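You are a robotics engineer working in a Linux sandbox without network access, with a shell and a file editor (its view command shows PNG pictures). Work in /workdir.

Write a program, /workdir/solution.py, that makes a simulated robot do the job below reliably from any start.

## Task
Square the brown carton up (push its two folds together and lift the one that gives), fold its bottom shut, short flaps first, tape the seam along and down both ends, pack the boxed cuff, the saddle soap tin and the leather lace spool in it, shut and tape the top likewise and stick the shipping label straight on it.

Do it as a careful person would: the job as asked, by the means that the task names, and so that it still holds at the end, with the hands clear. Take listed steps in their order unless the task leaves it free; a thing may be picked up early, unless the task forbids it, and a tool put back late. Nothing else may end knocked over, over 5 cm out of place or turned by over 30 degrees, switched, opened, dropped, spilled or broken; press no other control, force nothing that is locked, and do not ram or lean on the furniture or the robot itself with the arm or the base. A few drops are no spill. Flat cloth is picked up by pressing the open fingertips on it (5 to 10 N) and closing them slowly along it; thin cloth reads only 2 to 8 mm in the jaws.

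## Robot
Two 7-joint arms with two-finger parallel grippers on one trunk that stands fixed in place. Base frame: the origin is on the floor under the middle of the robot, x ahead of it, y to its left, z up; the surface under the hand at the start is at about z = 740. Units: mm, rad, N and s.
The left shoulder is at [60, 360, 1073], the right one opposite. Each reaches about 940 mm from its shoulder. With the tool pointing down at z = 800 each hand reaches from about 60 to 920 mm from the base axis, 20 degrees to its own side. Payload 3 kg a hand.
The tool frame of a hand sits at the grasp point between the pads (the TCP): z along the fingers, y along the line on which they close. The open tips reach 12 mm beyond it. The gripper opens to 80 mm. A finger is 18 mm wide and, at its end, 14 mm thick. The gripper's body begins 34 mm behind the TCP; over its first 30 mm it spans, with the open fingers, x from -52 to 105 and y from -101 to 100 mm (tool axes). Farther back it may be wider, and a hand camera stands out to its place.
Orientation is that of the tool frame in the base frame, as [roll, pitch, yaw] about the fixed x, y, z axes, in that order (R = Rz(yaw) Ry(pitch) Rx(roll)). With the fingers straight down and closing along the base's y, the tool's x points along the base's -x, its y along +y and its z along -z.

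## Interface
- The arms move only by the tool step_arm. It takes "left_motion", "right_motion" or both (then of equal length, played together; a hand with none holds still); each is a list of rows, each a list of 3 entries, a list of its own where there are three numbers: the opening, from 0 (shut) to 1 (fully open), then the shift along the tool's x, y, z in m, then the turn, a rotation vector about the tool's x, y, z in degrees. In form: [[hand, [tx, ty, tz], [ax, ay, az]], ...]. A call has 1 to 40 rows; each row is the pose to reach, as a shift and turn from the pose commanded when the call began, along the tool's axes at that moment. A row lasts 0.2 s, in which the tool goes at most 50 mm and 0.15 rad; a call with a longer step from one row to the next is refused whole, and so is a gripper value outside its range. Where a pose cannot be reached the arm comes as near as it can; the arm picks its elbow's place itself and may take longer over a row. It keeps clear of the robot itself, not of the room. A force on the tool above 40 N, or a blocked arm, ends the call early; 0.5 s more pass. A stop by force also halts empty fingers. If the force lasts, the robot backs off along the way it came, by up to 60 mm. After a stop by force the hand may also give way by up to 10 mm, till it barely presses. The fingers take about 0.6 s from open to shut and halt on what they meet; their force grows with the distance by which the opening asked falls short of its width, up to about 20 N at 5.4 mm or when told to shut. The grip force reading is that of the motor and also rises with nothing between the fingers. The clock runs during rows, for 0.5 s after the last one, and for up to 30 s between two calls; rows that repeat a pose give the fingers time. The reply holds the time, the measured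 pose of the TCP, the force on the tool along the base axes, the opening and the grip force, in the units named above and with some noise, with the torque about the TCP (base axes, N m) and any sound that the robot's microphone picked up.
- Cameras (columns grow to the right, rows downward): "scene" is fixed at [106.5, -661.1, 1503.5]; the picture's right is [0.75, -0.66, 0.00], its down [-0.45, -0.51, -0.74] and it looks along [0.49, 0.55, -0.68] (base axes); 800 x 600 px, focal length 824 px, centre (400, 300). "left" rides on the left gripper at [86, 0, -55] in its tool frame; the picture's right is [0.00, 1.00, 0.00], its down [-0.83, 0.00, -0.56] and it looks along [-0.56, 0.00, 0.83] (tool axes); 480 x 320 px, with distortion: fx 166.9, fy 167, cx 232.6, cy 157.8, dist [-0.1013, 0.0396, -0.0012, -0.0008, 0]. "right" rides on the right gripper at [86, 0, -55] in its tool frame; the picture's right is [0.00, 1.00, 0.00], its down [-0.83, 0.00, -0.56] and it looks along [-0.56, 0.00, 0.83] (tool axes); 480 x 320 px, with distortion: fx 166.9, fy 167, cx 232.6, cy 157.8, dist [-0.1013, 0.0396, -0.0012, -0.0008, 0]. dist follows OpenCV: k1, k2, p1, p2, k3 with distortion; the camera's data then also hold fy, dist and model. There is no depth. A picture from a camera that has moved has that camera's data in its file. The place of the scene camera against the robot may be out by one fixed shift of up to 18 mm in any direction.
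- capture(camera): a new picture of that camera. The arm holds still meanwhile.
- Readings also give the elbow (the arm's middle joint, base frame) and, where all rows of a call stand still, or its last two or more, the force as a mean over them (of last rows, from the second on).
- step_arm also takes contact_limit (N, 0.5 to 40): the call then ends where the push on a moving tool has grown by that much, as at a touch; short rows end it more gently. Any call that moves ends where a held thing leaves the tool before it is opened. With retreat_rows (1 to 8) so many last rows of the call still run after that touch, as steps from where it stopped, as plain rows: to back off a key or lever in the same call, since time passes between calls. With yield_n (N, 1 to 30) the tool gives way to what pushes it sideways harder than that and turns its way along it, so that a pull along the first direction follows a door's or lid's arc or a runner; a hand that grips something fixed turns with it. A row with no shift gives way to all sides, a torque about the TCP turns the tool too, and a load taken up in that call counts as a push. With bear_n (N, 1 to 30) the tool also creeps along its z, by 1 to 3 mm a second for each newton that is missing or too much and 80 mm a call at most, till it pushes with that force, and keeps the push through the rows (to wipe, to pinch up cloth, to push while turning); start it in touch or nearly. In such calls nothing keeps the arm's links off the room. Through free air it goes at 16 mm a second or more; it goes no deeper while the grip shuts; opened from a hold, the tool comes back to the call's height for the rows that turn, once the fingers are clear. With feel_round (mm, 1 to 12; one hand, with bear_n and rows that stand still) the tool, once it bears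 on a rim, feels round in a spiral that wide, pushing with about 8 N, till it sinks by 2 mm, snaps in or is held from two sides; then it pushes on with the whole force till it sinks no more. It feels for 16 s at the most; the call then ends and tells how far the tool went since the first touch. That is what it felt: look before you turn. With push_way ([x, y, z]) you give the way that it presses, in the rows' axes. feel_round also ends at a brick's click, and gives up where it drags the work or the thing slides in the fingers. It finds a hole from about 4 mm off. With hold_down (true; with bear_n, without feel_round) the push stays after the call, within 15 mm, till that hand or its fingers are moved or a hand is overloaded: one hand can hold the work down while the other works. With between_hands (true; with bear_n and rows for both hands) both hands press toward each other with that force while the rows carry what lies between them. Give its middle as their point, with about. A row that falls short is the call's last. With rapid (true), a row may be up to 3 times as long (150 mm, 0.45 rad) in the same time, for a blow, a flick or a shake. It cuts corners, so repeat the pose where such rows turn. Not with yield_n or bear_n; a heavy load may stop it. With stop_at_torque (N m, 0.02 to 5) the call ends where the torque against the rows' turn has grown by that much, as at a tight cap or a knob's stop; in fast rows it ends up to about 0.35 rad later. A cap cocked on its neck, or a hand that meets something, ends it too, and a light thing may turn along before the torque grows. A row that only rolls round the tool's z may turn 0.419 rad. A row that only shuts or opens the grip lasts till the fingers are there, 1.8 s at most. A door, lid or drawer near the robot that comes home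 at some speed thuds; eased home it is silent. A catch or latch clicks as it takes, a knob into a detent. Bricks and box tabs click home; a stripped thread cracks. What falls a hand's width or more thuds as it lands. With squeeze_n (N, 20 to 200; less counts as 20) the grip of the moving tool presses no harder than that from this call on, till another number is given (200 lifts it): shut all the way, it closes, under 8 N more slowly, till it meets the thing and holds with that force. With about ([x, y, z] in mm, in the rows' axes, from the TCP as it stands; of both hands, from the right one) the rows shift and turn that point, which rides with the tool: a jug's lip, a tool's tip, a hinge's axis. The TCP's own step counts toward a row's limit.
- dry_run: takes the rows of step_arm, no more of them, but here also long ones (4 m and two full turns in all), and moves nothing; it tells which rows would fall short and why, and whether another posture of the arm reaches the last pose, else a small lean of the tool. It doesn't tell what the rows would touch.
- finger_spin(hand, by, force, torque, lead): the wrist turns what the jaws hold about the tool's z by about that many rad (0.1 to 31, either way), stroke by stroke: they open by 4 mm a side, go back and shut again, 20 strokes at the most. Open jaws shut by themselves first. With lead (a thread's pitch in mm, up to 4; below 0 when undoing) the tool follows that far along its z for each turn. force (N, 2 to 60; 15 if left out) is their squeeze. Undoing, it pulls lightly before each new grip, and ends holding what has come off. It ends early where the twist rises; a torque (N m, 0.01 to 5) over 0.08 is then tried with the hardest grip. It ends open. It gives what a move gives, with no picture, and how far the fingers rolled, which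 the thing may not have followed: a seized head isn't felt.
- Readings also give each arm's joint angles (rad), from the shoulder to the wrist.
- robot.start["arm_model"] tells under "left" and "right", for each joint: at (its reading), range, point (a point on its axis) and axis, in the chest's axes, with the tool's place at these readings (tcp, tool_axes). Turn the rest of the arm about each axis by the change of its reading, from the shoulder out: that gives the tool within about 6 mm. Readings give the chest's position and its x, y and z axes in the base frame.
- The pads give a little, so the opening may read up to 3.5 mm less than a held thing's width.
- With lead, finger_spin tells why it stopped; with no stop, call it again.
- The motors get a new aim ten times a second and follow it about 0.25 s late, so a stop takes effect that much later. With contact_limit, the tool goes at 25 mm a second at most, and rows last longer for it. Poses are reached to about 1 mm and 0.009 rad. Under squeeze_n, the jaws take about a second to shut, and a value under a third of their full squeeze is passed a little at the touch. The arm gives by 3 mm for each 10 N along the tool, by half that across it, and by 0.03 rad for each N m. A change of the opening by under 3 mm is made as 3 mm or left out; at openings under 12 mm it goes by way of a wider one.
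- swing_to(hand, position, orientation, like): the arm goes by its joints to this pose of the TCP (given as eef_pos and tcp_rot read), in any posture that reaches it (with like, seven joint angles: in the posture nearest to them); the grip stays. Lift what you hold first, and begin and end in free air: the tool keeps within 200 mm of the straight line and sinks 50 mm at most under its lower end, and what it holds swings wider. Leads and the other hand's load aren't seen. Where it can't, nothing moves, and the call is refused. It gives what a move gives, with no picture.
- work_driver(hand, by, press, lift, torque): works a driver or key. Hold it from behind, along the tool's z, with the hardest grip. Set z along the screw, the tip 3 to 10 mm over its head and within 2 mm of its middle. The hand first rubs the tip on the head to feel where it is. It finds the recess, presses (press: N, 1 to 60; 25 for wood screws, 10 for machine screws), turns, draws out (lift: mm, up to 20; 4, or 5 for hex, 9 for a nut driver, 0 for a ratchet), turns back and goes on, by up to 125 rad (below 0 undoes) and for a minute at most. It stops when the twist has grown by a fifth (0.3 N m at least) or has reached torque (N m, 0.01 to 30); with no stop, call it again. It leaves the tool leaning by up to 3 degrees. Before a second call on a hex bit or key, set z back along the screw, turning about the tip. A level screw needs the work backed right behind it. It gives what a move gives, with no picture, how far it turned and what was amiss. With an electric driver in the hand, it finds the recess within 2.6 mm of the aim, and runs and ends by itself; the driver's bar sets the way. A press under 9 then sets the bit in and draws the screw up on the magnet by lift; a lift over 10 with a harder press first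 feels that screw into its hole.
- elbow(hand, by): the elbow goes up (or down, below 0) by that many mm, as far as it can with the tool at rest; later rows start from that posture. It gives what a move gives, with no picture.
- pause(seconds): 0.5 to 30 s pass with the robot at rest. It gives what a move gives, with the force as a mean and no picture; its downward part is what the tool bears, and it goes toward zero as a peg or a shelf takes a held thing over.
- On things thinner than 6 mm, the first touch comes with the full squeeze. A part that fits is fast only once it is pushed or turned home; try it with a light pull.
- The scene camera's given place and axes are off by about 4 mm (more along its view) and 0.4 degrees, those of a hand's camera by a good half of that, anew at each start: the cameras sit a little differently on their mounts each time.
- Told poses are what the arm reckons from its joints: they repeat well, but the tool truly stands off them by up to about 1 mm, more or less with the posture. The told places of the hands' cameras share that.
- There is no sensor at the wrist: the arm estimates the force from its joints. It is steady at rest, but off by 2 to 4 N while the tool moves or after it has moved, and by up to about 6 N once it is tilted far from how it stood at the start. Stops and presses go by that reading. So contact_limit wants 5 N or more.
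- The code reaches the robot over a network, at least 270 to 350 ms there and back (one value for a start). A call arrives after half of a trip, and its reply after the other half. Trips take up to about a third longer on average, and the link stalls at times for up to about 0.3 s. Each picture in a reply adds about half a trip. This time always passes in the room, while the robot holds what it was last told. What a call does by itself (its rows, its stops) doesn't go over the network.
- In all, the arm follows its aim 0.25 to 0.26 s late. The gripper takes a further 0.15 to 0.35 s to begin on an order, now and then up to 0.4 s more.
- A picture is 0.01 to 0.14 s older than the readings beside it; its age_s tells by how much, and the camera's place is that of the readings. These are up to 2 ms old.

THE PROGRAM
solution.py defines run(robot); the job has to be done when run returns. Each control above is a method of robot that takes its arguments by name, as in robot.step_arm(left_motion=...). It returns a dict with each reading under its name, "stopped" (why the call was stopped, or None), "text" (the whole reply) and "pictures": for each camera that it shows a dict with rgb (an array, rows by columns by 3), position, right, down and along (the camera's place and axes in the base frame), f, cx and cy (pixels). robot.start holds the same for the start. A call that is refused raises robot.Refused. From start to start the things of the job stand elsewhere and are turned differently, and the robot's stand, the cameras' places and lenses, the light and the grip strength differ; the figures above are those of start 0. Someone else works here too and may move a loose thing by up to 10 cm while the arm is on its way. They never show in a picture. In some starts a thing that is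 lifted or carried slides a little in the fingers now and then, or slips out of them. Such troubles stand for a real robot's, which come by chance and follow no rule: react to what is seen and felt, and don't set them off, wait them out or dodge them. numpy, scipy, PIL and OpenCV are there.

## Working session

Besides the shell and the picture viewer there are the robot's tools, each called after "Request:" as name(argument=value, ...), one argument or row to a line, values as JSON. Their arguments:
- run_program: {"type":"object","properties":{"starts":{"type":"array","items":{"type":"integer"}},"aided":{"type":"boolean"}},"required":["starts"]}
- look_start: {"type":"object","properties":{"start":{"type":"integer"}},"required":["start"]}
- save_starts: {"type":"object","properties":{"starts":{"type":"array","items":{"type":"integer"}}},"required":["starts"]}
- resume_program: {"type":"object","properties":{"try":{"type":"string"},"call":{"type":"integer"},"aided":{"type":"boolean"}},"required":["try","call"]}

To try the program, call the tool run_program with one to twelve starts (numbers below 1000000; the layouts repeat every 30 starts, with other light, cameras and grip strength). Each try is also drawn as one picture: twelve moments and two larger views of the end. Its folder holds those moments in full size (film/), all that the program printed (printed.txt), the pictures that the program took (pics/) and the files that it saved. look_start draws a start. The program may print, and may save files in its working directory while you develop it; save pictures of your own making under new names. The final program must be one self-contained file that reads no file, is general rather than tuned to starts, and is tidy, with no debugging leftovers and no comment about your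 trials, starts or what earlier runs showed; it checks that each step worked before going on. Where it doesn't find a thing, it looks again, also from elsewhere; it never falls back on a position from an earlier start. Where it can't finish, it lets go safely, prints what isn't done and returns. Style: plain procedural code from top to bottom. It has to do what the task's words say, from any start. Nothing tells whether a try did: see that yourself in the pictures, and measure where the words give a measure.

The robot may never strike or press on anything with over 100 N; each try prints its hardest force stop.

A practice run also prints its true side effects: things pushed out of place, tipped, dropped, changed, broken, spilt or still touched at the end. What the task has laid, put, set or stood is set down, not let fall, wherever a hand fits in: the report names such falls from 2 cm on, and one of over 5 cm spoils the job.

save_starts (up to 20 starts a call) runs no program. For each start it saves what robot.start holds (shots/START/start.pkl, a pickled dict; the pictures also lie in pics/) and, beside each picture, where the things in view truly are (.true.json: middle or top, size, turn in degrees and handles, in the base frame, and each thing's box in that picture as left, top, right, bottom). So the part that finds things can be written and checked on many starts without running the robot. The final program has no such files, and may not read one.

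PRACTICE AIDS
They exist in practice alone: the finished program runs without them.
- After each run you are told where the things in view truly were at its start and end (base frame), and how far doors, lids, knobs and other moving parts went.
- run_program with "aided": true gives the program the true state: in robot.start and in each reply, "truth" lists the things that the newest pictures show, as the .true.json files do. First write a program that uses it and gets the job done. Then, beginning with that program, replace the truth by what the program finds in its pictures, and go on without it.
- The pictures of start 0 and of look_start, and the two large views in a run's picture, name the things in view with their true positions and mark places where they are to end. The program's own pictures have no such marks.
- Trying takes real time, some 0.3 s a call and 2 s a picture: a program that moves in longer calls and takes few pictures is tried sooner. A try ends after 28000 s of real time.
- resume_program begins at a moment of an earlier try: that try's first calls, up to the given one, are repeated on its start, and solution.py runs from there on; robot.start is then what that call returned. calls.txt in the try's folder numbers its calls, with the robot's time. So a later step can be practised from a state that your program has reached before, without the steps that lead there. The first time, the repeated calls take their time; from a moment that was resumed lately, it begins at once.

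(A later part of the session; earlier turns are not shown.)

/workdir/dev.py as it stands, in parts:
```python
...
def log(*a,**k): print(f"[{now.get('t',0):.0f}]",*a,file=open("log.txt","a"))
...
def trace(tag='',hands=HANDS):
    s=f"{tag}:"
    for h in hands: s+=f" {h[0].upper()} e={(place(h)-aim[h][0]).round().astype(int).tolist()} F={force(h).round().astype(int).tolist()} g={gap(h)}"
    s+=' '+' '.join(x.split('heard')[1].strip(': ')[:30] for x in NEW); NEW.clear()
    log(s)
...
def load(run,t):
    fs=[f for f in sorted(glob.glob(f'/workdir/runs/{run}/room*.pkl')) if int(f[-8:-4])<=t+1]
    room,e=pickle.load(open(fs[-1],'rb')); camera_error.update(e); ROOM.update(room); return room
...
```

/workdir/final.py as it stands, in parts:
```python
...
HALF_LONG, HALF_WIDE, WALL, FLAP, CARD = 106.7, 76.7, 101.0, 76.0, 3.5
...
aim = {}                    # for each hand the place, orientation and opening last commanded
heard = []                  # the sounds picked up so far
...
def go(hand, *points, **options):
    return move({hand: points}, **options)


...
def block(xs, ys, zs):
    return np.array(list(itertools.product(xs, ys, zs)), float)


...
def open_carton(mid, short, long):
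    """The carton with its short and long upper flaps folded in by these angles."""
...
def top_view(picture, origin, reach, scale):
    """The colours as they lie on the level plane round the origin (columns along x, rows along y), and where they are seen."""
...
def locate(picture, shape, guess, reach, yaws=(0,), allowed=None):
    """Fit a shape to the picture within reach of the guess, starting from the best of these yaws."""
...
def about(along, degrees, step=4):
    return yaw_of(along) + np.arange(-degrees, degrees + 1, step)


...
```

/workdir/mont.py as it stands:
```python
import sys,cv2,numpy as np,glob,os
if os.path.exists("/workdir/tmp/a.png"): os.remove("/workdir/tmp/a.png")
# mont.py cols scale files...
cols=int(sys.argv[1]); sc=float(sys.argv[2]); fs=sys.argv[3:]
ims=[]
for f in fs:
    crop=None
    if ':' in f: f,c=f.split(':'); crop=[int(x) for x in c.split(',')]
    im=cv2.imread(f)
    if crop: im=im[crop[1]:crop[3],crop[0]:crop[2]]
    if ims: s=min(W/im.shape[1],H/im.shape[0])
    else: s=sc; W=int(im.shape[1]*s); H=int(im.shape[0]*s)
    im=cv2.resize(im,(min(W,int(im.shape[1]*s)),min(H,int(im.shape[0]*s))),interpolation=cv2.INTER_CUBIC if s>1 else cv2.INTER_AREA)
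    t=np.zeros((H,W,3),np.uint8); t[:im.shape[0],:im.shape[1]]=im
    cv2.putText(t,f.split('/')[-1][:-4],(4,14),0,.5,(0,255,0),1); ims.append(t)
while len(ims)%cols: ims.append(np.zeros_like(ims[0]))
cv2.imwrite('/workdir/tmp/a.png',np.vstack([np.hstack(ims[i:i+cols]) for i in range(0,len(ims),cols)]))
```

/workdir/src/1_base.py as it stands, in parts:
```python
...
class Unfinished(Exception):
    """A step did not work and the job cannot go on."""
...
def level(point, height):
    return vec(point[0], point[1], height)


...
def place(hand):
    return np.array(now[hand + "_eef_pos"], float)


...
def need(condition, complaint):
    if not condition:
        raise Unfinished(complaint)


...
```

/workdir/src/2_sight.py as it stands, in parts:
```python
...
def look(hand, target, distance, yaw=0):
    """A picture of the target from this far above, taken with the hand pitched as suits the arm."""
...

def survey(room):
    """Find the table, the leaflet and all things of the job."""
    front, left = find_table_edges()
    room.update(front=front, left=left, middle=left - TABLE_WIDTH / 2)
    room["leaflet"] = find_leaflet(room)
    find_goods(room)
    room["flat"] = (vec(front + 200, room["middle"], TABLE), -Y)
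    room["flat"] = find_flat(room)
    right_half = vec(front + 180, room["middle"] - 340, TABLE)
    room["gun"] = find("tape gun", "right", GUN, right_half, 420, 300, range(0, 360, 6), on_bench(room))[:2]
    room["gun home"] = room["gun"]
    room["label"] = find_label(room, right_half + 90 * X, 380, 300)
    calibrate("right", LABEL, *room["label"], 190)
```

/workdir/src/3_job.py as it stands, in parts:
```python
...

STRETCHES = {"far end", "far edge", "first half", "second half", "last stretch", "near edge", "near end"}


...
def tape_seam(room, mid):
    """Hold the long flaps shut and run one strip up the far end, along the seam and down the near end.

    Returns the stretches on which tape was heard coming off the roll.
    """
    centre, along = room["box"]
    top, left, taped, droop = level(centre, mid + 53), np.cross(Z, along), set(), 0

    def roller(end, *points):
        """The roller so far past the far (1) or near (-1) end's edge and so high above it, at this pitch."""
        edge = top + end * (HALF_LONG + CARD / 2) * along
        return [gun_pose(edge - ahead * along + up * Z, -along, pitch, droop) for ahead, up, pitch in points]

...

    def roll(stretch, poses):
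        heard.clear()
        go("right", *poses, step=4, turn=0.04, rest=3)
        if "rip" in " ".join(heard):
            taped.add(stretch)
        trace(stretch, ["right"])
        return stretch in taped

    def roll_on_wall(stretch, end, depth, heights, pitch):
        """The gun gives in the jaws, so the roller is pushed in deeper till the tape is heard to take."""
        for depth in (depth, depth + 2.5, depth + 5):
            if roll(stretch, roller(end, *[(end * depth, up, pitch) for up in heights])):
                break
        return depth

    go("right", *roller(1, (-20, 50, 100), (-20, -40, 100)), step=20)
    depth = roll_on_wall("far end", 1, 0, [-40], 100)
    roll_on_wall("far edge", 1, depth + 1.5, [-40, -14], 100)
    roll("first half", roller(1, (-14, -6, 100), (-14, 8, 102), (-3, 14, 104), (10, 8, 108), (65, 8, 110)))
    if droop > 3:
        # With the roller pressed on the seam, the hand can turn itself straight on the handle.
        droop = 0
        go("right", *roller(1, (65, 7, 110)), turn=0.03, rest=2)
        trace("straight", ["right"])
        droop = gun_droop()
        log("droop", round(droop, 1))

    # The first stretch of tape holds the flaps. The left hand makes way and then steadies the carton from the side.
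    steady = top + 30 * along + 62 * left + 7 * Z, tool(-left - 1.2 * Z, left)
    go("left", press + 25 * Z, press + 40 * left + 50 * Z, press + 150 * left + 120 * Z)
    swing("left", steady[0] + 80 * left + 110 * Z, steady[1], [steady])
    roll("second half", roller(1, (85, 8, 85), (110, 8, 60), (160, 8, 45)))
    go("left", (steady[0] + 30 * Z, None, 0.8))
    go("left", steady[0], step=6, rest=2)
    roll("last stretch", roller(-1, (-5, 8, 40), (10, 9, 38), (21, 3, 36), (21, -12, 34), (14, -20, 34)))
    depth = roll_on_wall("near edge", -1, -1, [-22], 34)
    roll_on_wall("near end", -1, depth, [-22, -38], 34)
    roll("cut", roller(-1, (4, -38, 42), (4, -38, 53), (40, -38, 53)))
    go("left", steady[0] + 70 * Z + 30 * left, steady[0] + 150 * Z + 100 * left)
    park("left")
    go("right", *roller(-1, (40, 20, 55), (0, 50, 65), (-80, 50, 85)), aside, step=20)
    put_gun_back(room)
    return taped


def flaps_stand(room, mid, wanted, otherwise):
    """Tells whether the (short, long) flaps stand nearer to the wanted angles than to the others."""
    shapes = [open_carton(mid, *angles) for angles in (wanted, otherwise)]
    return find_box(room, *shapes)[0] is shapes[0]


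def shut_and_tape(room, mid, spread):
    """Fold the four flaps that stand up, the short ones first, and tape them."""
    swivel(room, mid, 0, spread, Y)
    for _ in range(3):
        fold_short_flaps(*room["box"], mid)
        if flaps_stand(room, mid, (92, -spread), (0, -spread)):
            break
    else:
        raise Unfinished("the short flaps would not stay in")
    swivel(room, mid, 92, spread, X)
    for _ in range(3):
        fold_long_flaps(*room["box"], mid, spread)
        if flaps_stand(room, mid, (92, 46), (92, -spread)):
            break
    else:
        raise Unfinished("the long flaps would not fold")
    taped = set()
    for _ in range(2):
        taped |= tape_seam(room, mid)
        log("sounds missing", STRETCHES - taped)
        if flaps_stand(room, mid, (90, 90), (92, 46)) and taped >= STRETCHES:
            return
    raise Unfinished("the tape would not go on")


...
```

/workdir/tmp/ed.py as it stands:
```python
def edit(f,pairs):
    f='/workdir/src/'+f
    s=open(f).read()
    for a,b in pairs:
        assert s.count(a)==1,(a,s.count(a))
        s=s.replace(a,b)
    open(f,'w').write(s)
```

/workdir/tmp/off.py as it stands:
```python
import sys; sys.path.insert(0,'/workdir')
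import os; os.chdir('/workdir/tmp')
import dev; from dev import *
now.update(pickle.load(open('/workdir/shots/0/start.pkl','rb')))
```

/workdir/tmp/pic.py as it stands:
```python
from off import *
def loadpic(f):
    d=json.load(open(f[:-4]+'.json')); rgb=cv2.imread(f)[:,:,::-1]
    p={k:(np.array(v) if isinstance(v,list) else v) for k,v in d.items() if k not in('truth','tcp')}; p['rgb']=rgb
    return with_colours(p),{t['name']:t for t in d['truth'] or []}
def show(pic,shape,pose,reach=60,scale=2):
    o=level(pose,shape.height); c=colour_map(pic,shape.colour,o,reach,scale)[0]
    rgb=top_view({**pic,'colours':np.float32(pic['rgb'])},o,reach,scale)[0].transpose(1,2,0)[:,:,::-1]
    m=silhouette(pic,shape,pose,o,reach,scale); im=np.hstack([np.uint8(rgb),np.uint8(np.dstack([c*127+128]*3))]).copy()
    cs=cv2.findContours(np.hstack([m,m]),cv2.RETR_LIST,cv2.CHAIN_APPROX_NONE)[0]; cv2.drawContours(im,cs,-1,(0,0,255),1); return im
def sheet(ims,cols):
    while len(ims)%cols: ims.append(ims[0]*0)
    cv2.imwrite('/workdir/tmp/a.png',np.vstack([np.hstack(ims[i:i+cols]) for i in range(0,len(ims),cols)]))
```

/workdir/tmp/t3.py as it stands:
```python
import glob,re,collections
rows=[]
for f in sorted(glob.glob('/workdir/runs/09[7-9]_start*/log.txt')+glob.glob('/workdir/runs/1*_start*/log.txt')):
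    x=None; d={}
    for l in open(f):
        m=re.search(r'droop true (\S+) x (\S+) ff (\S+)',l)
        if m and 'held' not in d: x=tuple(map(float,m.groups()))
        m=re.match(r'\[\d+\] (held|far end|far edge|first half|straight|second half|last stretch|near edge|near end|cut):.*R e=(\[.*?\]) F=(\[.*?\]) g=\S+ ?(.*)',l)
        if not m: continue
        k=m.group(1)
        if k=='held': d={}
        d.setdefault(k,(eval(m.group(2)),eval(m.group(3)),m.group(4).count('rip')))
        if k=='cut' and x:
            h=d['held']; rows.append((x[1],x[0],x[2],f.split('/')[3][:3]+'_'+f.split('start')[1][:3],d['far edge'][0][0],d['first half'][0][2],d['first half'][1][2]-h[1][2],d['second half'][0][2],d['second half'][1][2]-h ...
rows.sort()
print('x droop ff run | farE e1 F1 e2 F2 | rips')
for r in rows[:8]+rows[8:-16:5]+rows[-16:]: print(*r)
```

View /workdir/tmp/a.png

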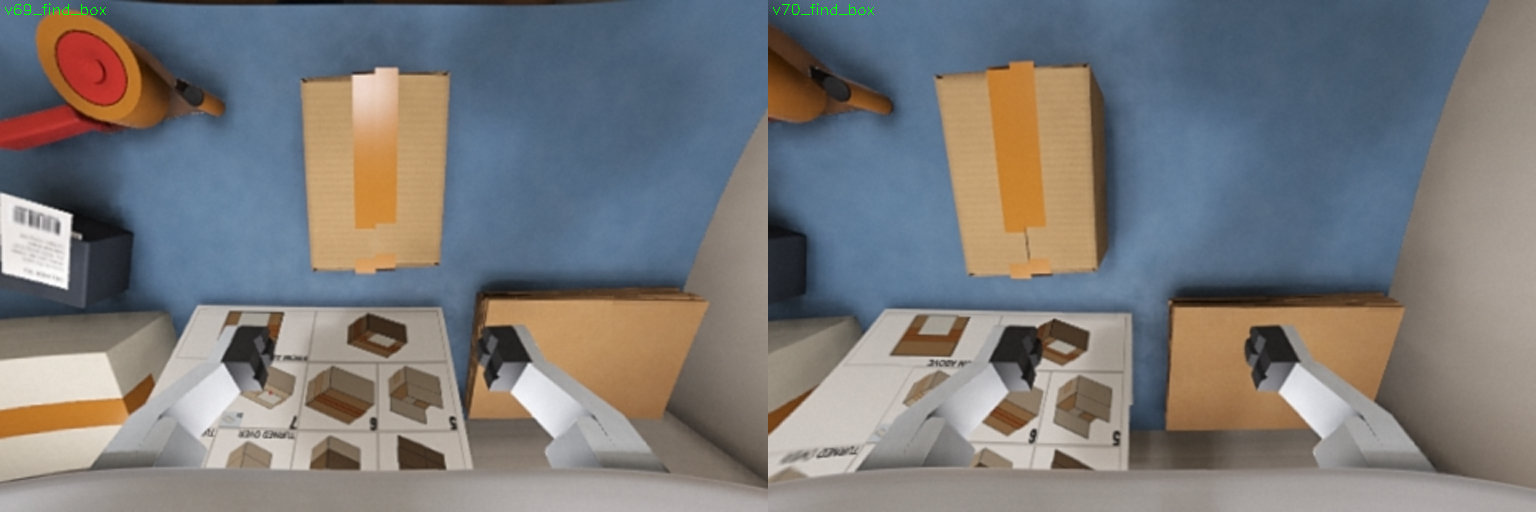

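```bash
cd /workdir/tmp; cat > t9.py <<'E'
from pic import *
import re
from multiprocessing import Pool
def job(a):
    d,i,mid=a
    fs=sorted(glob.glob(d+'/v*_*.png'),key=lambda f:int(re.search(r'/v(\d+)_',f).group(1)))
    nxt=[f for f in fs[i:] if 'find_box' in f][:2]
    if len(nxt)<2: return None
    pics=[loadpic(f) for f in nxt]
    p0=pics[0][0]; guess=level(p0['position'],TABLE)
    sh=open_carton(mid,90,90)
    s=locate(p0,sh,guess,110,about(X,12))
    out=[]
    for p,_ in pics:
        view,seen=top_view(p,level(s.centre,mid+53),130,1)
        us=np.arange(-95,96,10)
        def band(ws):
            pts=np.int32(130.5+block(us,ws,[0])@[s.along,np.cross(Z,s.along),Z])
            return np.median(view[:,pts[:,1],pts[:,0]].reshape(3,len(us),len(ws)),axis=2)
        out.append(band([-10,-8,-6,6,8,10])-band([-55,-50,-45,45,50,55]))
    return d.split('/')[-1],mid,s.match,out,nxt
jobs=[]
for d in sorted(glob.glob('/workdir/runs/10[0-8]_start*')):
    fs=sorted(glob.glob(d+'/v*_*.png'),key=lambda f:int(re.search(r'/v(\d+)_',f).group(1)))
    if not fs or 'table_edges' not in fs[0]: continue
    seen_spread=False
    for i,f in enumerate(fs):
        if 'gun_droop' in f and (i+1>=len(fs) or 'gun_droop' not in fs[i+1]):
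            later=sum('still_there' in g for g in fs[i:])
            jobs.append((d,i,MID_ON_FLAPS if later else MID_ON_BOTTOM))
with Pool(8) as P_: R=[r for r in P_.map(job,jobs) if r]
pickle.dump(R,open('t9.pkl','wb'))
print(len(R))
E
nproc; time python t9.py; cat > t10.py <<'E'
import pickle,numpy as np
np.set_printoptions(linewidth=200,precision=2,suppress=True)
R=pickle.load(open('t9.pkl','rb'))
rows=[]
for name,mid,m,(top,side),fs in R:
    rows.append((side[0].min(),name,mid,round(m,2),np.maximum(abs(top[0]),abs(side[0])).min().round(2),side[0].argmin(),side[0].max().round(2),np.linalg.norm(side,axis=0).min().round(2)))
rows.sort()
for r in rows[:30]+rows[-3:]: print(round(r[0],2),*r[1:])
E
python t10.py
```

```text
2
59
-0.02 108_start243 793.0 0.91 0.02 17 0.82 0.02
0.22 103_start224 793.0 0.91 0.22 19 0.84 0.22
0.26 107_start227 793.0 0.9 0.26 19 0.81 0.29
0.26 107_start232 793.0 0.91 0.26 19 0.85 0.27
0.28 103_start224 866.0 0.88 0.28 19 0.84 0.29
0.28 107_start235 793.0 0.9 0.28 19 0.81 0.29
0.29 108_start230 793.0 0.9 0.29 19 0.83 0.3
0.32 107_start235 866.0 0.87 0.33 19 0.81 0.34
0.32 107_start232 866.0 0.91 0.32 19 0.86 0.34
0.34 108_start242 793.0 0.9 0.34 19 0.85 0.35
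0.34 103_start220 793.0 0.9 0.34 19 0.81 0.35
0.35 107_start227 866.0 0.88 0.35 19 0.82 0.37
0.35 107_start228 793.0 0.91 0.35 19 0.82 0.37
0.35 101_start223 793.0 0.9 0.35 19 0.78 0.37
0.35 103_start226 793.0 0.91 0.35 19 0.84 0.37
0.37 108_start241 793.0 0.9 0.37 19 0.83 0.38
0.37 107_start230 866.0 0.88 0.37 19 0.83 0.38
0.37 107_start233 866.0 0.87 0.4 0 0.83 0.38
0.37 108_start230 866.0 0.9 0.37 19 0.83 0.39
0.37 103_start225 793.0 0.89 0.37 19 0.81 0.39
0.38 108_start238 793.0 0.91 0.38 19 0.81 0.39
0.38 108_start243 866.0 0.9 0.38 19 0.85 0.41
0.38 108_start242 866.0 0.9 0.38 19 0.85 0.41
0.38 107_start233 793.0 0.9 0.38 19 0.81 0.41
0.39 107_start234 793.0 0.89 0.39 19 0.81 0.41
0.39 107_start229 793.0 0.9 0.39 19 0.82 0.41
0.39 103_start226 866.0 0.9 0.39 19 0.85 0.41
0.39 101_start223 866.0 0.89 0.4 19 0.8 0.42
0.4 103_start225 866.0 0.89 0.42 0 0.8 0.41
0.4 103_start222 866.0 0.89 0.4 19 0.82 0.42
0.5 103_start221 866.0 0.89 0.5 19 0.86 0.53
0.53 107_start231 866.0 0.86 0.53 19 0.84 0.57
0.54 108_start236 793.0 0.88 0.56 0 0.85 0.58
real	0m8.653s
user	0m14.976s
sys	0m1.102s
```

```bash
cd /workdir/tmp; cat > t10.py <<'E'
import pickle,numpy as np
np.set_printoptions(linewidth=200,precision=2,suppress=True)
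R=pickle.load(open('t9.pkl','rb'))
for name,mid,m,(top,side),fs in R:
    if name in('108_start243','103_start224','107_start233'): print(name,mid,fs[1][-18:]); print(top[0]); print(side[0])
E
python t10.py; cd ..; ls runs/103_start224/v*box*.png | tail -4; python mont.py 3 3 runs/108_start238/v7[0-2]_find_box.png:130,30,340,220; ls runs/108_start238/ | grep -E "v(6[5-9]|7).*png"
```

```text
103_start224 866.0 4/v45_find_box.png
[-0.43 -0.32 -0.18  0.01  0.17  0.32  0.44  0.56  0.63  0.69  0.72  0.74  0.72  0.72  0.67  0.6   0.53  0.43  0.35  0.27]
[0.67 0.68 0.71 0.75 0.76 0.79 0.78 0.81 0.82 0.84 0.82 0.83 0.82 0.8  0.75 0.69 0.59 0.47 0.38 0.28]
103_start224 793.0 4/v78_find_box.png
[-0.33 -0.29 -0.19 -0.03  0.15  0.28  0.44  0.55  0.64  0.67  0.72  0.73  0.69  0.67  0.63  0.54  0.47  0.34  0.25  0.19]
[0.69 0.71 0.72 0.76 0.77 0.77 0.81 0.81 0.84 0.81 0.81 0.81 0.79 0.77 0.71 0.64 0.55 0.41 0.28 0.22]
107_start233 866.0 3/v46_find_box.png
[-0.43 -0.4  -0.33 -0.23 -0.1   0.05  0.2   0.34  0.47  0.54  0.62  0.69  0.72  0.73  0.72  0.7   0.63  0.6   0.51  0.44]
[0.37 0.39 0.44 0.47 0.54 0.59 0.65 0.68 0.73 0.79 0.8  0.8  0.83 0.8  0.81 0.76 0.71 0.64 0.55 0.45]
107_start233 793.0 3/v80_find_box.png
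[-0.45 -0.43 -0.37 -0.26 -0.14  0.01  0.17  0.31  0.44  0.55  0.61  0.65  0.69  0.71  0.7   0.64  0.6   0.51  0.44  0.38]
[0.4  0.42 0.46 0.51 0.57 0.61 0.64 0.7  0.72 0.74 0.77 0.8  0.78 0.81 0.76 0.71 0.66 0.58 0.47 0.38]
108_start243 866.0 3/v39_find_box.png
[-0.39 -0.35 -0.24 -0.12  0.03  0.18  0.33  0.45  0.56  0.63  0.68  0.7   0.71  0.7   0.68  0.64  0.59  0.5   0.41  0.33]
[0.67 0.68 0.68 0.72 0.74 0.76 0.79 0.8  0.81 0.83 0.83 0.85 0.83 0.82 0.8  0.76 0.69 0.59 0.49 0.38]
108_start243 793.0 3/v70_find_box.png
[-0.33 -0.32 -0.26 -0.16 -0.02  0.13  0.28  0.42  0.52  0.6   0.67  0.7   0.7   0.69  0.66  0.25 -0.02 -0.03  0.01  0.23]
[ 0.68  0.68  0.68  0.71  0.73  0.75  0.78  0.81  0.81  0.82  0.82  0.81  0.79  0.79  0.76  0.28 -0.02 -0.02  0.02  0.28]
runs/103_start224/v69_find_box.png
runs/103_start224/v77_find_box.png
runs/103_start224/v78_find_box.png
runs/103_start224/v80_find_box.png
v65_find_gun.png
v66_find_gun.png
v67_gun_droop.png
v68_find_box.png
v69_find_box.png
v70_find_label.png
v71_find_box.png
v72_find_gun.png
v73_find_gun.png[ WARN:0@0.008] global loadsave.cpp:275 findDecoder imread_('runs/108_start238/v7[0-2]_find_box.png'): can't open/read file: check file path/integrity
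Traceback (most recent call last):
  File "/workdir/mont.py", line 10, in <module>
    if crop: im=im[crop[1]:crop[3],crop[0]:crop[2]]
                ~~^^^^^^^^^^^^^^^^^^^^^^^^^^^^^^^^^
TypeError: 'NoneType' object is not subscriptable
```

```bash
cd /workdir/tmp; python t3.py
```

```text
x droop ff run | farE e1 F1 e2 F2 | rips
50.1 18.2 19.9 103_222 1 5 11 1 4 0 2
50.8 18.2 20.0 103_222 1 5 10 2 6 0 3
50.9 18.7 20.3 101_222 1 4 8 0 4 0 2
51.1 18.6 19.5 106_222 2 4 8 1 5 0 2
51.3 18.2 20.3 097_209 1 5 11 2 4 1 3
51.7 18.8 21.6 099_213 2 4 9 1 5 0 2
52.3 0.6 37.9 107_229 2 4 9 4 7 2 2
53.1 0.0 42.8 108_237 3 3 9 2 10 2 2
53.2 0.1 37.4 107_229 3 4 11 4 8 2 2
53.4 0.5 36.7 097_212 2 3 10 2 8 2 2
53.9 -0.2 27.1 108_239 2 3 10 0 7 1 2
54.0 1.9 41.0 097_200 1 2 8 3 8 2 2
54.3 0.0 27.7 107_227 1 4 8 4 7 2 2
54.6 0.7 23.9 103_224 2 3 9 2 8 2 2
54.9 0.2 34.9 107_235 2 2 10 1 9 2 2
55.1 0.0 37.0 097_211 3 3 7 4 7 2 2
55.5 -0.6 34.0 108_230 3 2 9 1 9 2 2
55.6 0.7 22.1 108_236 1 2 7 1 6 2 2
55.7 0.6 25.3 097_215 1 3 9 0 8 2 2
55.8 -0.5 32.0 107_231 2 2 8 1 8 2 2
55.8 -0.4 34.9 107_235 3 3 9 0 7 2 2
55.8 0.4 36.6 107_211 3 2 10 1 8 2 2
55.9 -0.0 30.4 101_218 2 1 3 1 8 2 2
55.9 0.2 37.9 101_219 2 4 8 3 7 2 2
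55.9 0.8 31.5 103_221 1 2 9 1 8 2 2
56.0 -0.0 27.5 108_241 1 2 7 2 5 2 2
56.0 0.2 32.1 107_231 2 2 9 1 8 2 2
56.1 -0.6 33.8 107_230 3 2 4 2 7 2 2
56.1 -0.0 36.7 107_232 3 1 8 1 8 2 2
56.2 0.0 23.8 107_234 1 0 5 0 6 2 2
56.4 -0.2 34.3 108_230 3 2 8 1 7 2 2
56.8 -0.2 25.0 097_215 2 0 6 0 6 2 2
57.9 -0.0 28.6 108_243 4 0 7 -1 8 2 2
58.4 2.5 28.4 108_243 2 0 2 -1 5 1 1
```

```bash
cd /workdir; for r in 103_start222 106_start222 099_start213 097_start209 107_start229 108_start236; do echo "== $r"; grep -E "last stretch|near e|cut:|sounds" runs/$r/log.txt | cut -c1-110; done
```

```text
== 103_start222
[614] last stretch: R e=[-1, -1, 0] F=[3, -2, -5] g=21.9 rip, rip, rip
[616] near edge: R e=[-3, -1, 0] F=[0, -2, -6] g=23.2 rip
[619] near end: R e=[-3, -1, 1] F=[0, 1, -6] g=23.2 
[622] near end: R e=[-2, -1, 1] F=[2, -1, -7] g=23.8 
[626] near end: R e=[-2, -1, 1] F=[2, 1, -6] g=24.0 
[632] cut: R e=[-2, -1, 1] F=[4, 0, -7] g=24.0 
[663] sounds missing {'near end'}
[780] last stretch: R e=[-2, 0, 2] F=[5, -1, -5] g=21.9 rip, rip, rip
[782] near edge: R e=[-3, 0, 1] F=[-1, 0, -5] g=23.0 rip
[785] near end: R e=[-3, 0, 1] F=[2, 0, -6] g=23.0 
[788] near end: R e=[-2, 0, 3] F=[0, -2, -5] g=23.5 
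[792] near end: R e=[-2, 0, 3] F=[0, 0, -5] g=23.8 rip
[798] cut: R e=[-1, -1, 2] F=[3, 0, -7] g=23.8 
[828] sounds missing set()
== 106_start222
[1736] last stretch: R e=[0, 0, 0] F=[4, 2, -7] g=21.9 rip, rip
[1739] near edge: R e=[-1, 1, 0] F=[-1, 1, -8] g=23.5 rip
[1741] near end: R e=[-1, 0, 0] F=[1, -1, -6] g=23.5 rip
[1747] cut: R e=[1, 0, 0] F=[4, 1, -8] g=23.5 
[1780] sounds missing set()
== 099_start213
[1238] last stretch: R e=[1, 1, 0] F=[4, -1, 1] g=22.1 rip rip, rip
[1240] near edge: R e=[-2, 2, 1] F=[0, 0, 4] g=23.2 rip
[1242] near end: R e=[-1, 2, 0] F=[2, 0, 2] g=23.2 rip
[1248] cut: R e=[0, 1, 0] F=[5, 2, 1] g=23.2 snap
[1282] sounds missing set()
== 097_start209
[570] last stretch: R e=[-1, -1, 0] F=[-2, -2, -5] g=22.0 rip, rip, rip
[572] near edge: R e=[-3, -1, 1] F=[-4, 1, -4] g=22.8 rip
[575] near end: R e=[-2, 0, 1] F=[-5, 1, -4] g=23.0 rip
[581] cut: R e=[0, -1, 1] F=[-3, -1, -5] g=23.0 snap
[612] sounds missing set()
[1206] last stretch: R e=[-2, -2, 1] F=[-1, -1, -5] g=22.0 rip, rip, rip
[1209] near edge: R e=[-4, -2, 1] F=[-6, -1, -5] g=23.0 rip
[1211] near end: R e=[-3, -2, 0] F=[-5, -1, -2] g=23.1 rip
[1217] cut: R e=[-2, -3, 1] F=[-2, -3, -6] g=23.1 snap
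[1249] sounds missing set()
== 107_start229
[577] last stretch: R e=[-1, 2, 1] F=[-6, 1, -6] g=21.8 rip, rip, rip, rip
[579] near edge: R e=[-2, 3, 1] F=[-11, 2, -4] g=22.4 
[580] near edge: R e=[-2, 3, 1] F=[-11, 2, -4] g=22.6 
[582] near edge: R e=[-3, 3, 1] F=[-13, 1, -3] g=22.9 
[585] near end: R e=[-2, 3, 1] F=[-12, 1, -4] g=22.9 rip
[591] cut: R e=[0, 2, 1] F=[-2, 2, -6] g=22.6 snap
[622] sounds missing {'near edge'}
[730] last stretch: R e=[-1, -1, 1] F=[-5, 1, -5] g=21.8 rip, rip, rip
[733] near edge: R e=[-3, 0, 1] F=[-11, 2, -4] g=22.1 rip
[735] near end: R e=[-3, 0, 1] F=[-11, 1, -3] g=22.1 rip
[741] cut: R e=[0, 0, 1] F=[-2, 2, -6] g=22.1 snap
[772] sounds missing set()
[1371] last stretch: R e=[-1, -1, 1] F=[-5, 2, -4] g=21.8 rip, rip, rip
[1373] near edge: R e=[-4, -2, 0] F=[-12, 0, -3] g=22.4 rip
[1376] near end: R e=[-4, -1, 1] F=[-12, 1, -3] g=22.6 rip
[1382] cut: R e=[-1, -1, 1] F=[-2, 2, -6] g=22.6 snap
[1414] sounds missing set()
== 108_start236
[564] last stretch: R e=[0, 2, 1] F=[0, -3, -9] g=22.0 rip, rip, rip
[566] near edge: R e=[-2, 2, 1] F=[-4, -3, -8] g=22.6 rip
[569] near end: R e=[-1, 2, 1] F=[-3, -2, -7] g=22.6 rip
[575] cut: R e=[0, 1, 1] F=[3, -2, -10] g=22.7 snap
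[608] sounds missing set()
[1197] last stretch: R e=[0, 0, 0] F=[-1, -4, -7] g=22.0 rip, rip
[1199] near edge: R e=[-2, -1, 0] F=[-6, -4, -7] g=23.0 rip
[1201] near end: R e=[-2, 0, 1] F=[-3, -4, -9] g=23.1 rip
[1208] cut: R e=[0, 0, 0] F=[1, -3, -10] g=23.1 snap
[1242] sounds missing set()
```

```bash
cd /workdir/tmp; cp -r ../src src_108; cat > e1.py <<'E'
from ed import edit
edit('3_job.py',[
('''STRETCHES = {"far end", "far edge", "first half", "second half", "last stretch", "near edge", "near end"}
''','''WALL_STRETCHES = {"far end", "far edge", "near end"}
'''),
('''    Returns the stretches on which tape was heard coming off the roll.''','''    Returns the stretches of the end walls on which tape was heard coming off the roll.'''),
('''    def roll(stretch, poses):
        heard.clear()
        go("right", *poses, step=4, turn=0.04, rest=3)
        if "rip" in " ".join(heard):
            taped.add(stretch)
        trace(stretch, ["right"])
        return stretch in taped

    def roll_on_wall(stretch, end, depth, heights, pitch):
        """The gun gives in the jaws, so the roller is pushed in deeper till the tape is heard to take."""
        for depth in (depth, depth + 2.5, depth + 5):
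            if roll(stretch, roller(end, *[(end * depth, up, pitch) for up in heights])):
                break
        return depth
''','''    def roll(end, *points):
        go("right", *roller(end, *points), step=4, turn=0.04, rest=3)
        trace(f"roll {end} {points[-1]} give {place('right')[2] - aim['right'][0][2]:.1f}", ["right"])

    def roll_on_wall(stretch, end, depth, heights, pitch):
        """The gun gives in the jaws, so the roller is pushed in deeper till the tape is heard to take."""
        for depth in (depth, depth + 2.5, depth + 5):
            heard.clear()
            roll(end, *[(end * depth, up, pitch) for up in heights])
            if "rip" in " ".join(heard):
                taped.add(stretch)
                break
        return depth
'''),
('''    roll("first half", roller(1, (-14, -6, 100), (-14, 8, 102), (-3, 14, 104), (10, 8, 108), (65, 8, 110)))
''','''    roll(1, (-14, -6, 100), (-14, 8, 102), (-3, 14, 104), (8, 8, 108))
    # How far the arm gives tells how hard the roller bears on the seam.
    low = 8 - np.clip(3.5 - (place("right") - aim["right"][0])[2], 0, 6)
    roll(1, (10, low, 108), (65, low, 110))
'''),
('''        go("right", *roller(1, (65, 7, 110)), turn=0.03, rest=2)
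''','''        go("right", *roller(1, (65, low - 1, 110)), turn=0.03, rest=2)
'''),
('''    roll("second half", roller(1, (85, 8, 85), (110, 8, 60), (160, 8, 45)))
''','''    roll(1, (85, low, 85), (110, low, 60), (160, low, 45))
'''),
('''    roll("last stretch", roller(-1, (-5, 8, 40), (10, 9, 38), (21, 3, 36), (21, -12, 34), (14, -20, 34)))
    depth = roll_on_wall("near edge", -1, -1, [-22], 34)
    roll_on_wall("near end", -1, depth, [-22, -38], 34)
    roll("cut", roller(-1, (4, -38, 42), (4, -38, 53), (40, -38, 53)))
''','''    roll(-1, (-5, low, 40), (10, 9, 38), (21, 3, 36), (21, -12, 34), (14, -20, 34), (1, -22, 34))
    roll_on_wall("near end", -1, -1, [-22, -38], 34)
    roll(-1, (4, -38, 42), (4, -38, 53), (40, -38, 53))  # tipping the gun cuts the tape
'''),
('''    taped = set()
    for _ in range(2):
        taped |= tape_seam(room, mid)
        log("sounds missing", STRETCHES - taped)
        if flaps_stand(room, mid, (90, 90), (92, 46)) and taped >= STRETCHES:
            return
    raise Unfinished("the tape would not go on")
''','''    unheard = set(WALL_STRETCHES)
    for _ in range(2):
        unheard -= tape_seam(room, mid)
        bare = bare_seam(room, mid) if flaps_stand(room, mid, (90, 90), (92, 46)) else 2 * HALF_LONG
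        log("sounds missing", unheard, "bare", bare)
        if not unheard and not bare:
            return
    need(bare <= 20 and len(unheard) < 2, "the tape would not go on")
    print("The tape holds, but it may fall short at one place.")
'''),
])
edit('2_sight.py',[
('''def survey(room):''','''def bare_seam(room, mid):
    """The length of the shut seam that shows no tape. Tape is warmer in colour than card, or paler where it shines."""
    centre, along = room["box"]
    bare, across = np.arange(-90, 91, 10), (-10, -7, 7, 10, -55, -48, 48, 55)
    for shift in (130 * Y, 60 * X - 110 * Y):
        picture = look("left", level(centre + shift, mid + 53), 290)
        warm = top_view(picture, level(centre, mid + 53), 130, 1)[0][0]
        points = np.int32(130.5 + block(bare, across, [0]) @ [along, np.cross(Z, along), Z])
        seam, card = np.median(warm[points[:, 1], points[:, 0]].reshape(-1, 2, 4), axis=2).T
        log("seam", (seam - card).round(1))
        bare = bare[np.abs(seam - card) < 0.14]
        if not len(bare):
            break
    return 10 * len(bare)


def survey(room):'''),
])
E
python e1.py; cd ..; cp drv.py solution.py; python build.py
```

```text
1645 lines; longest 127
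```

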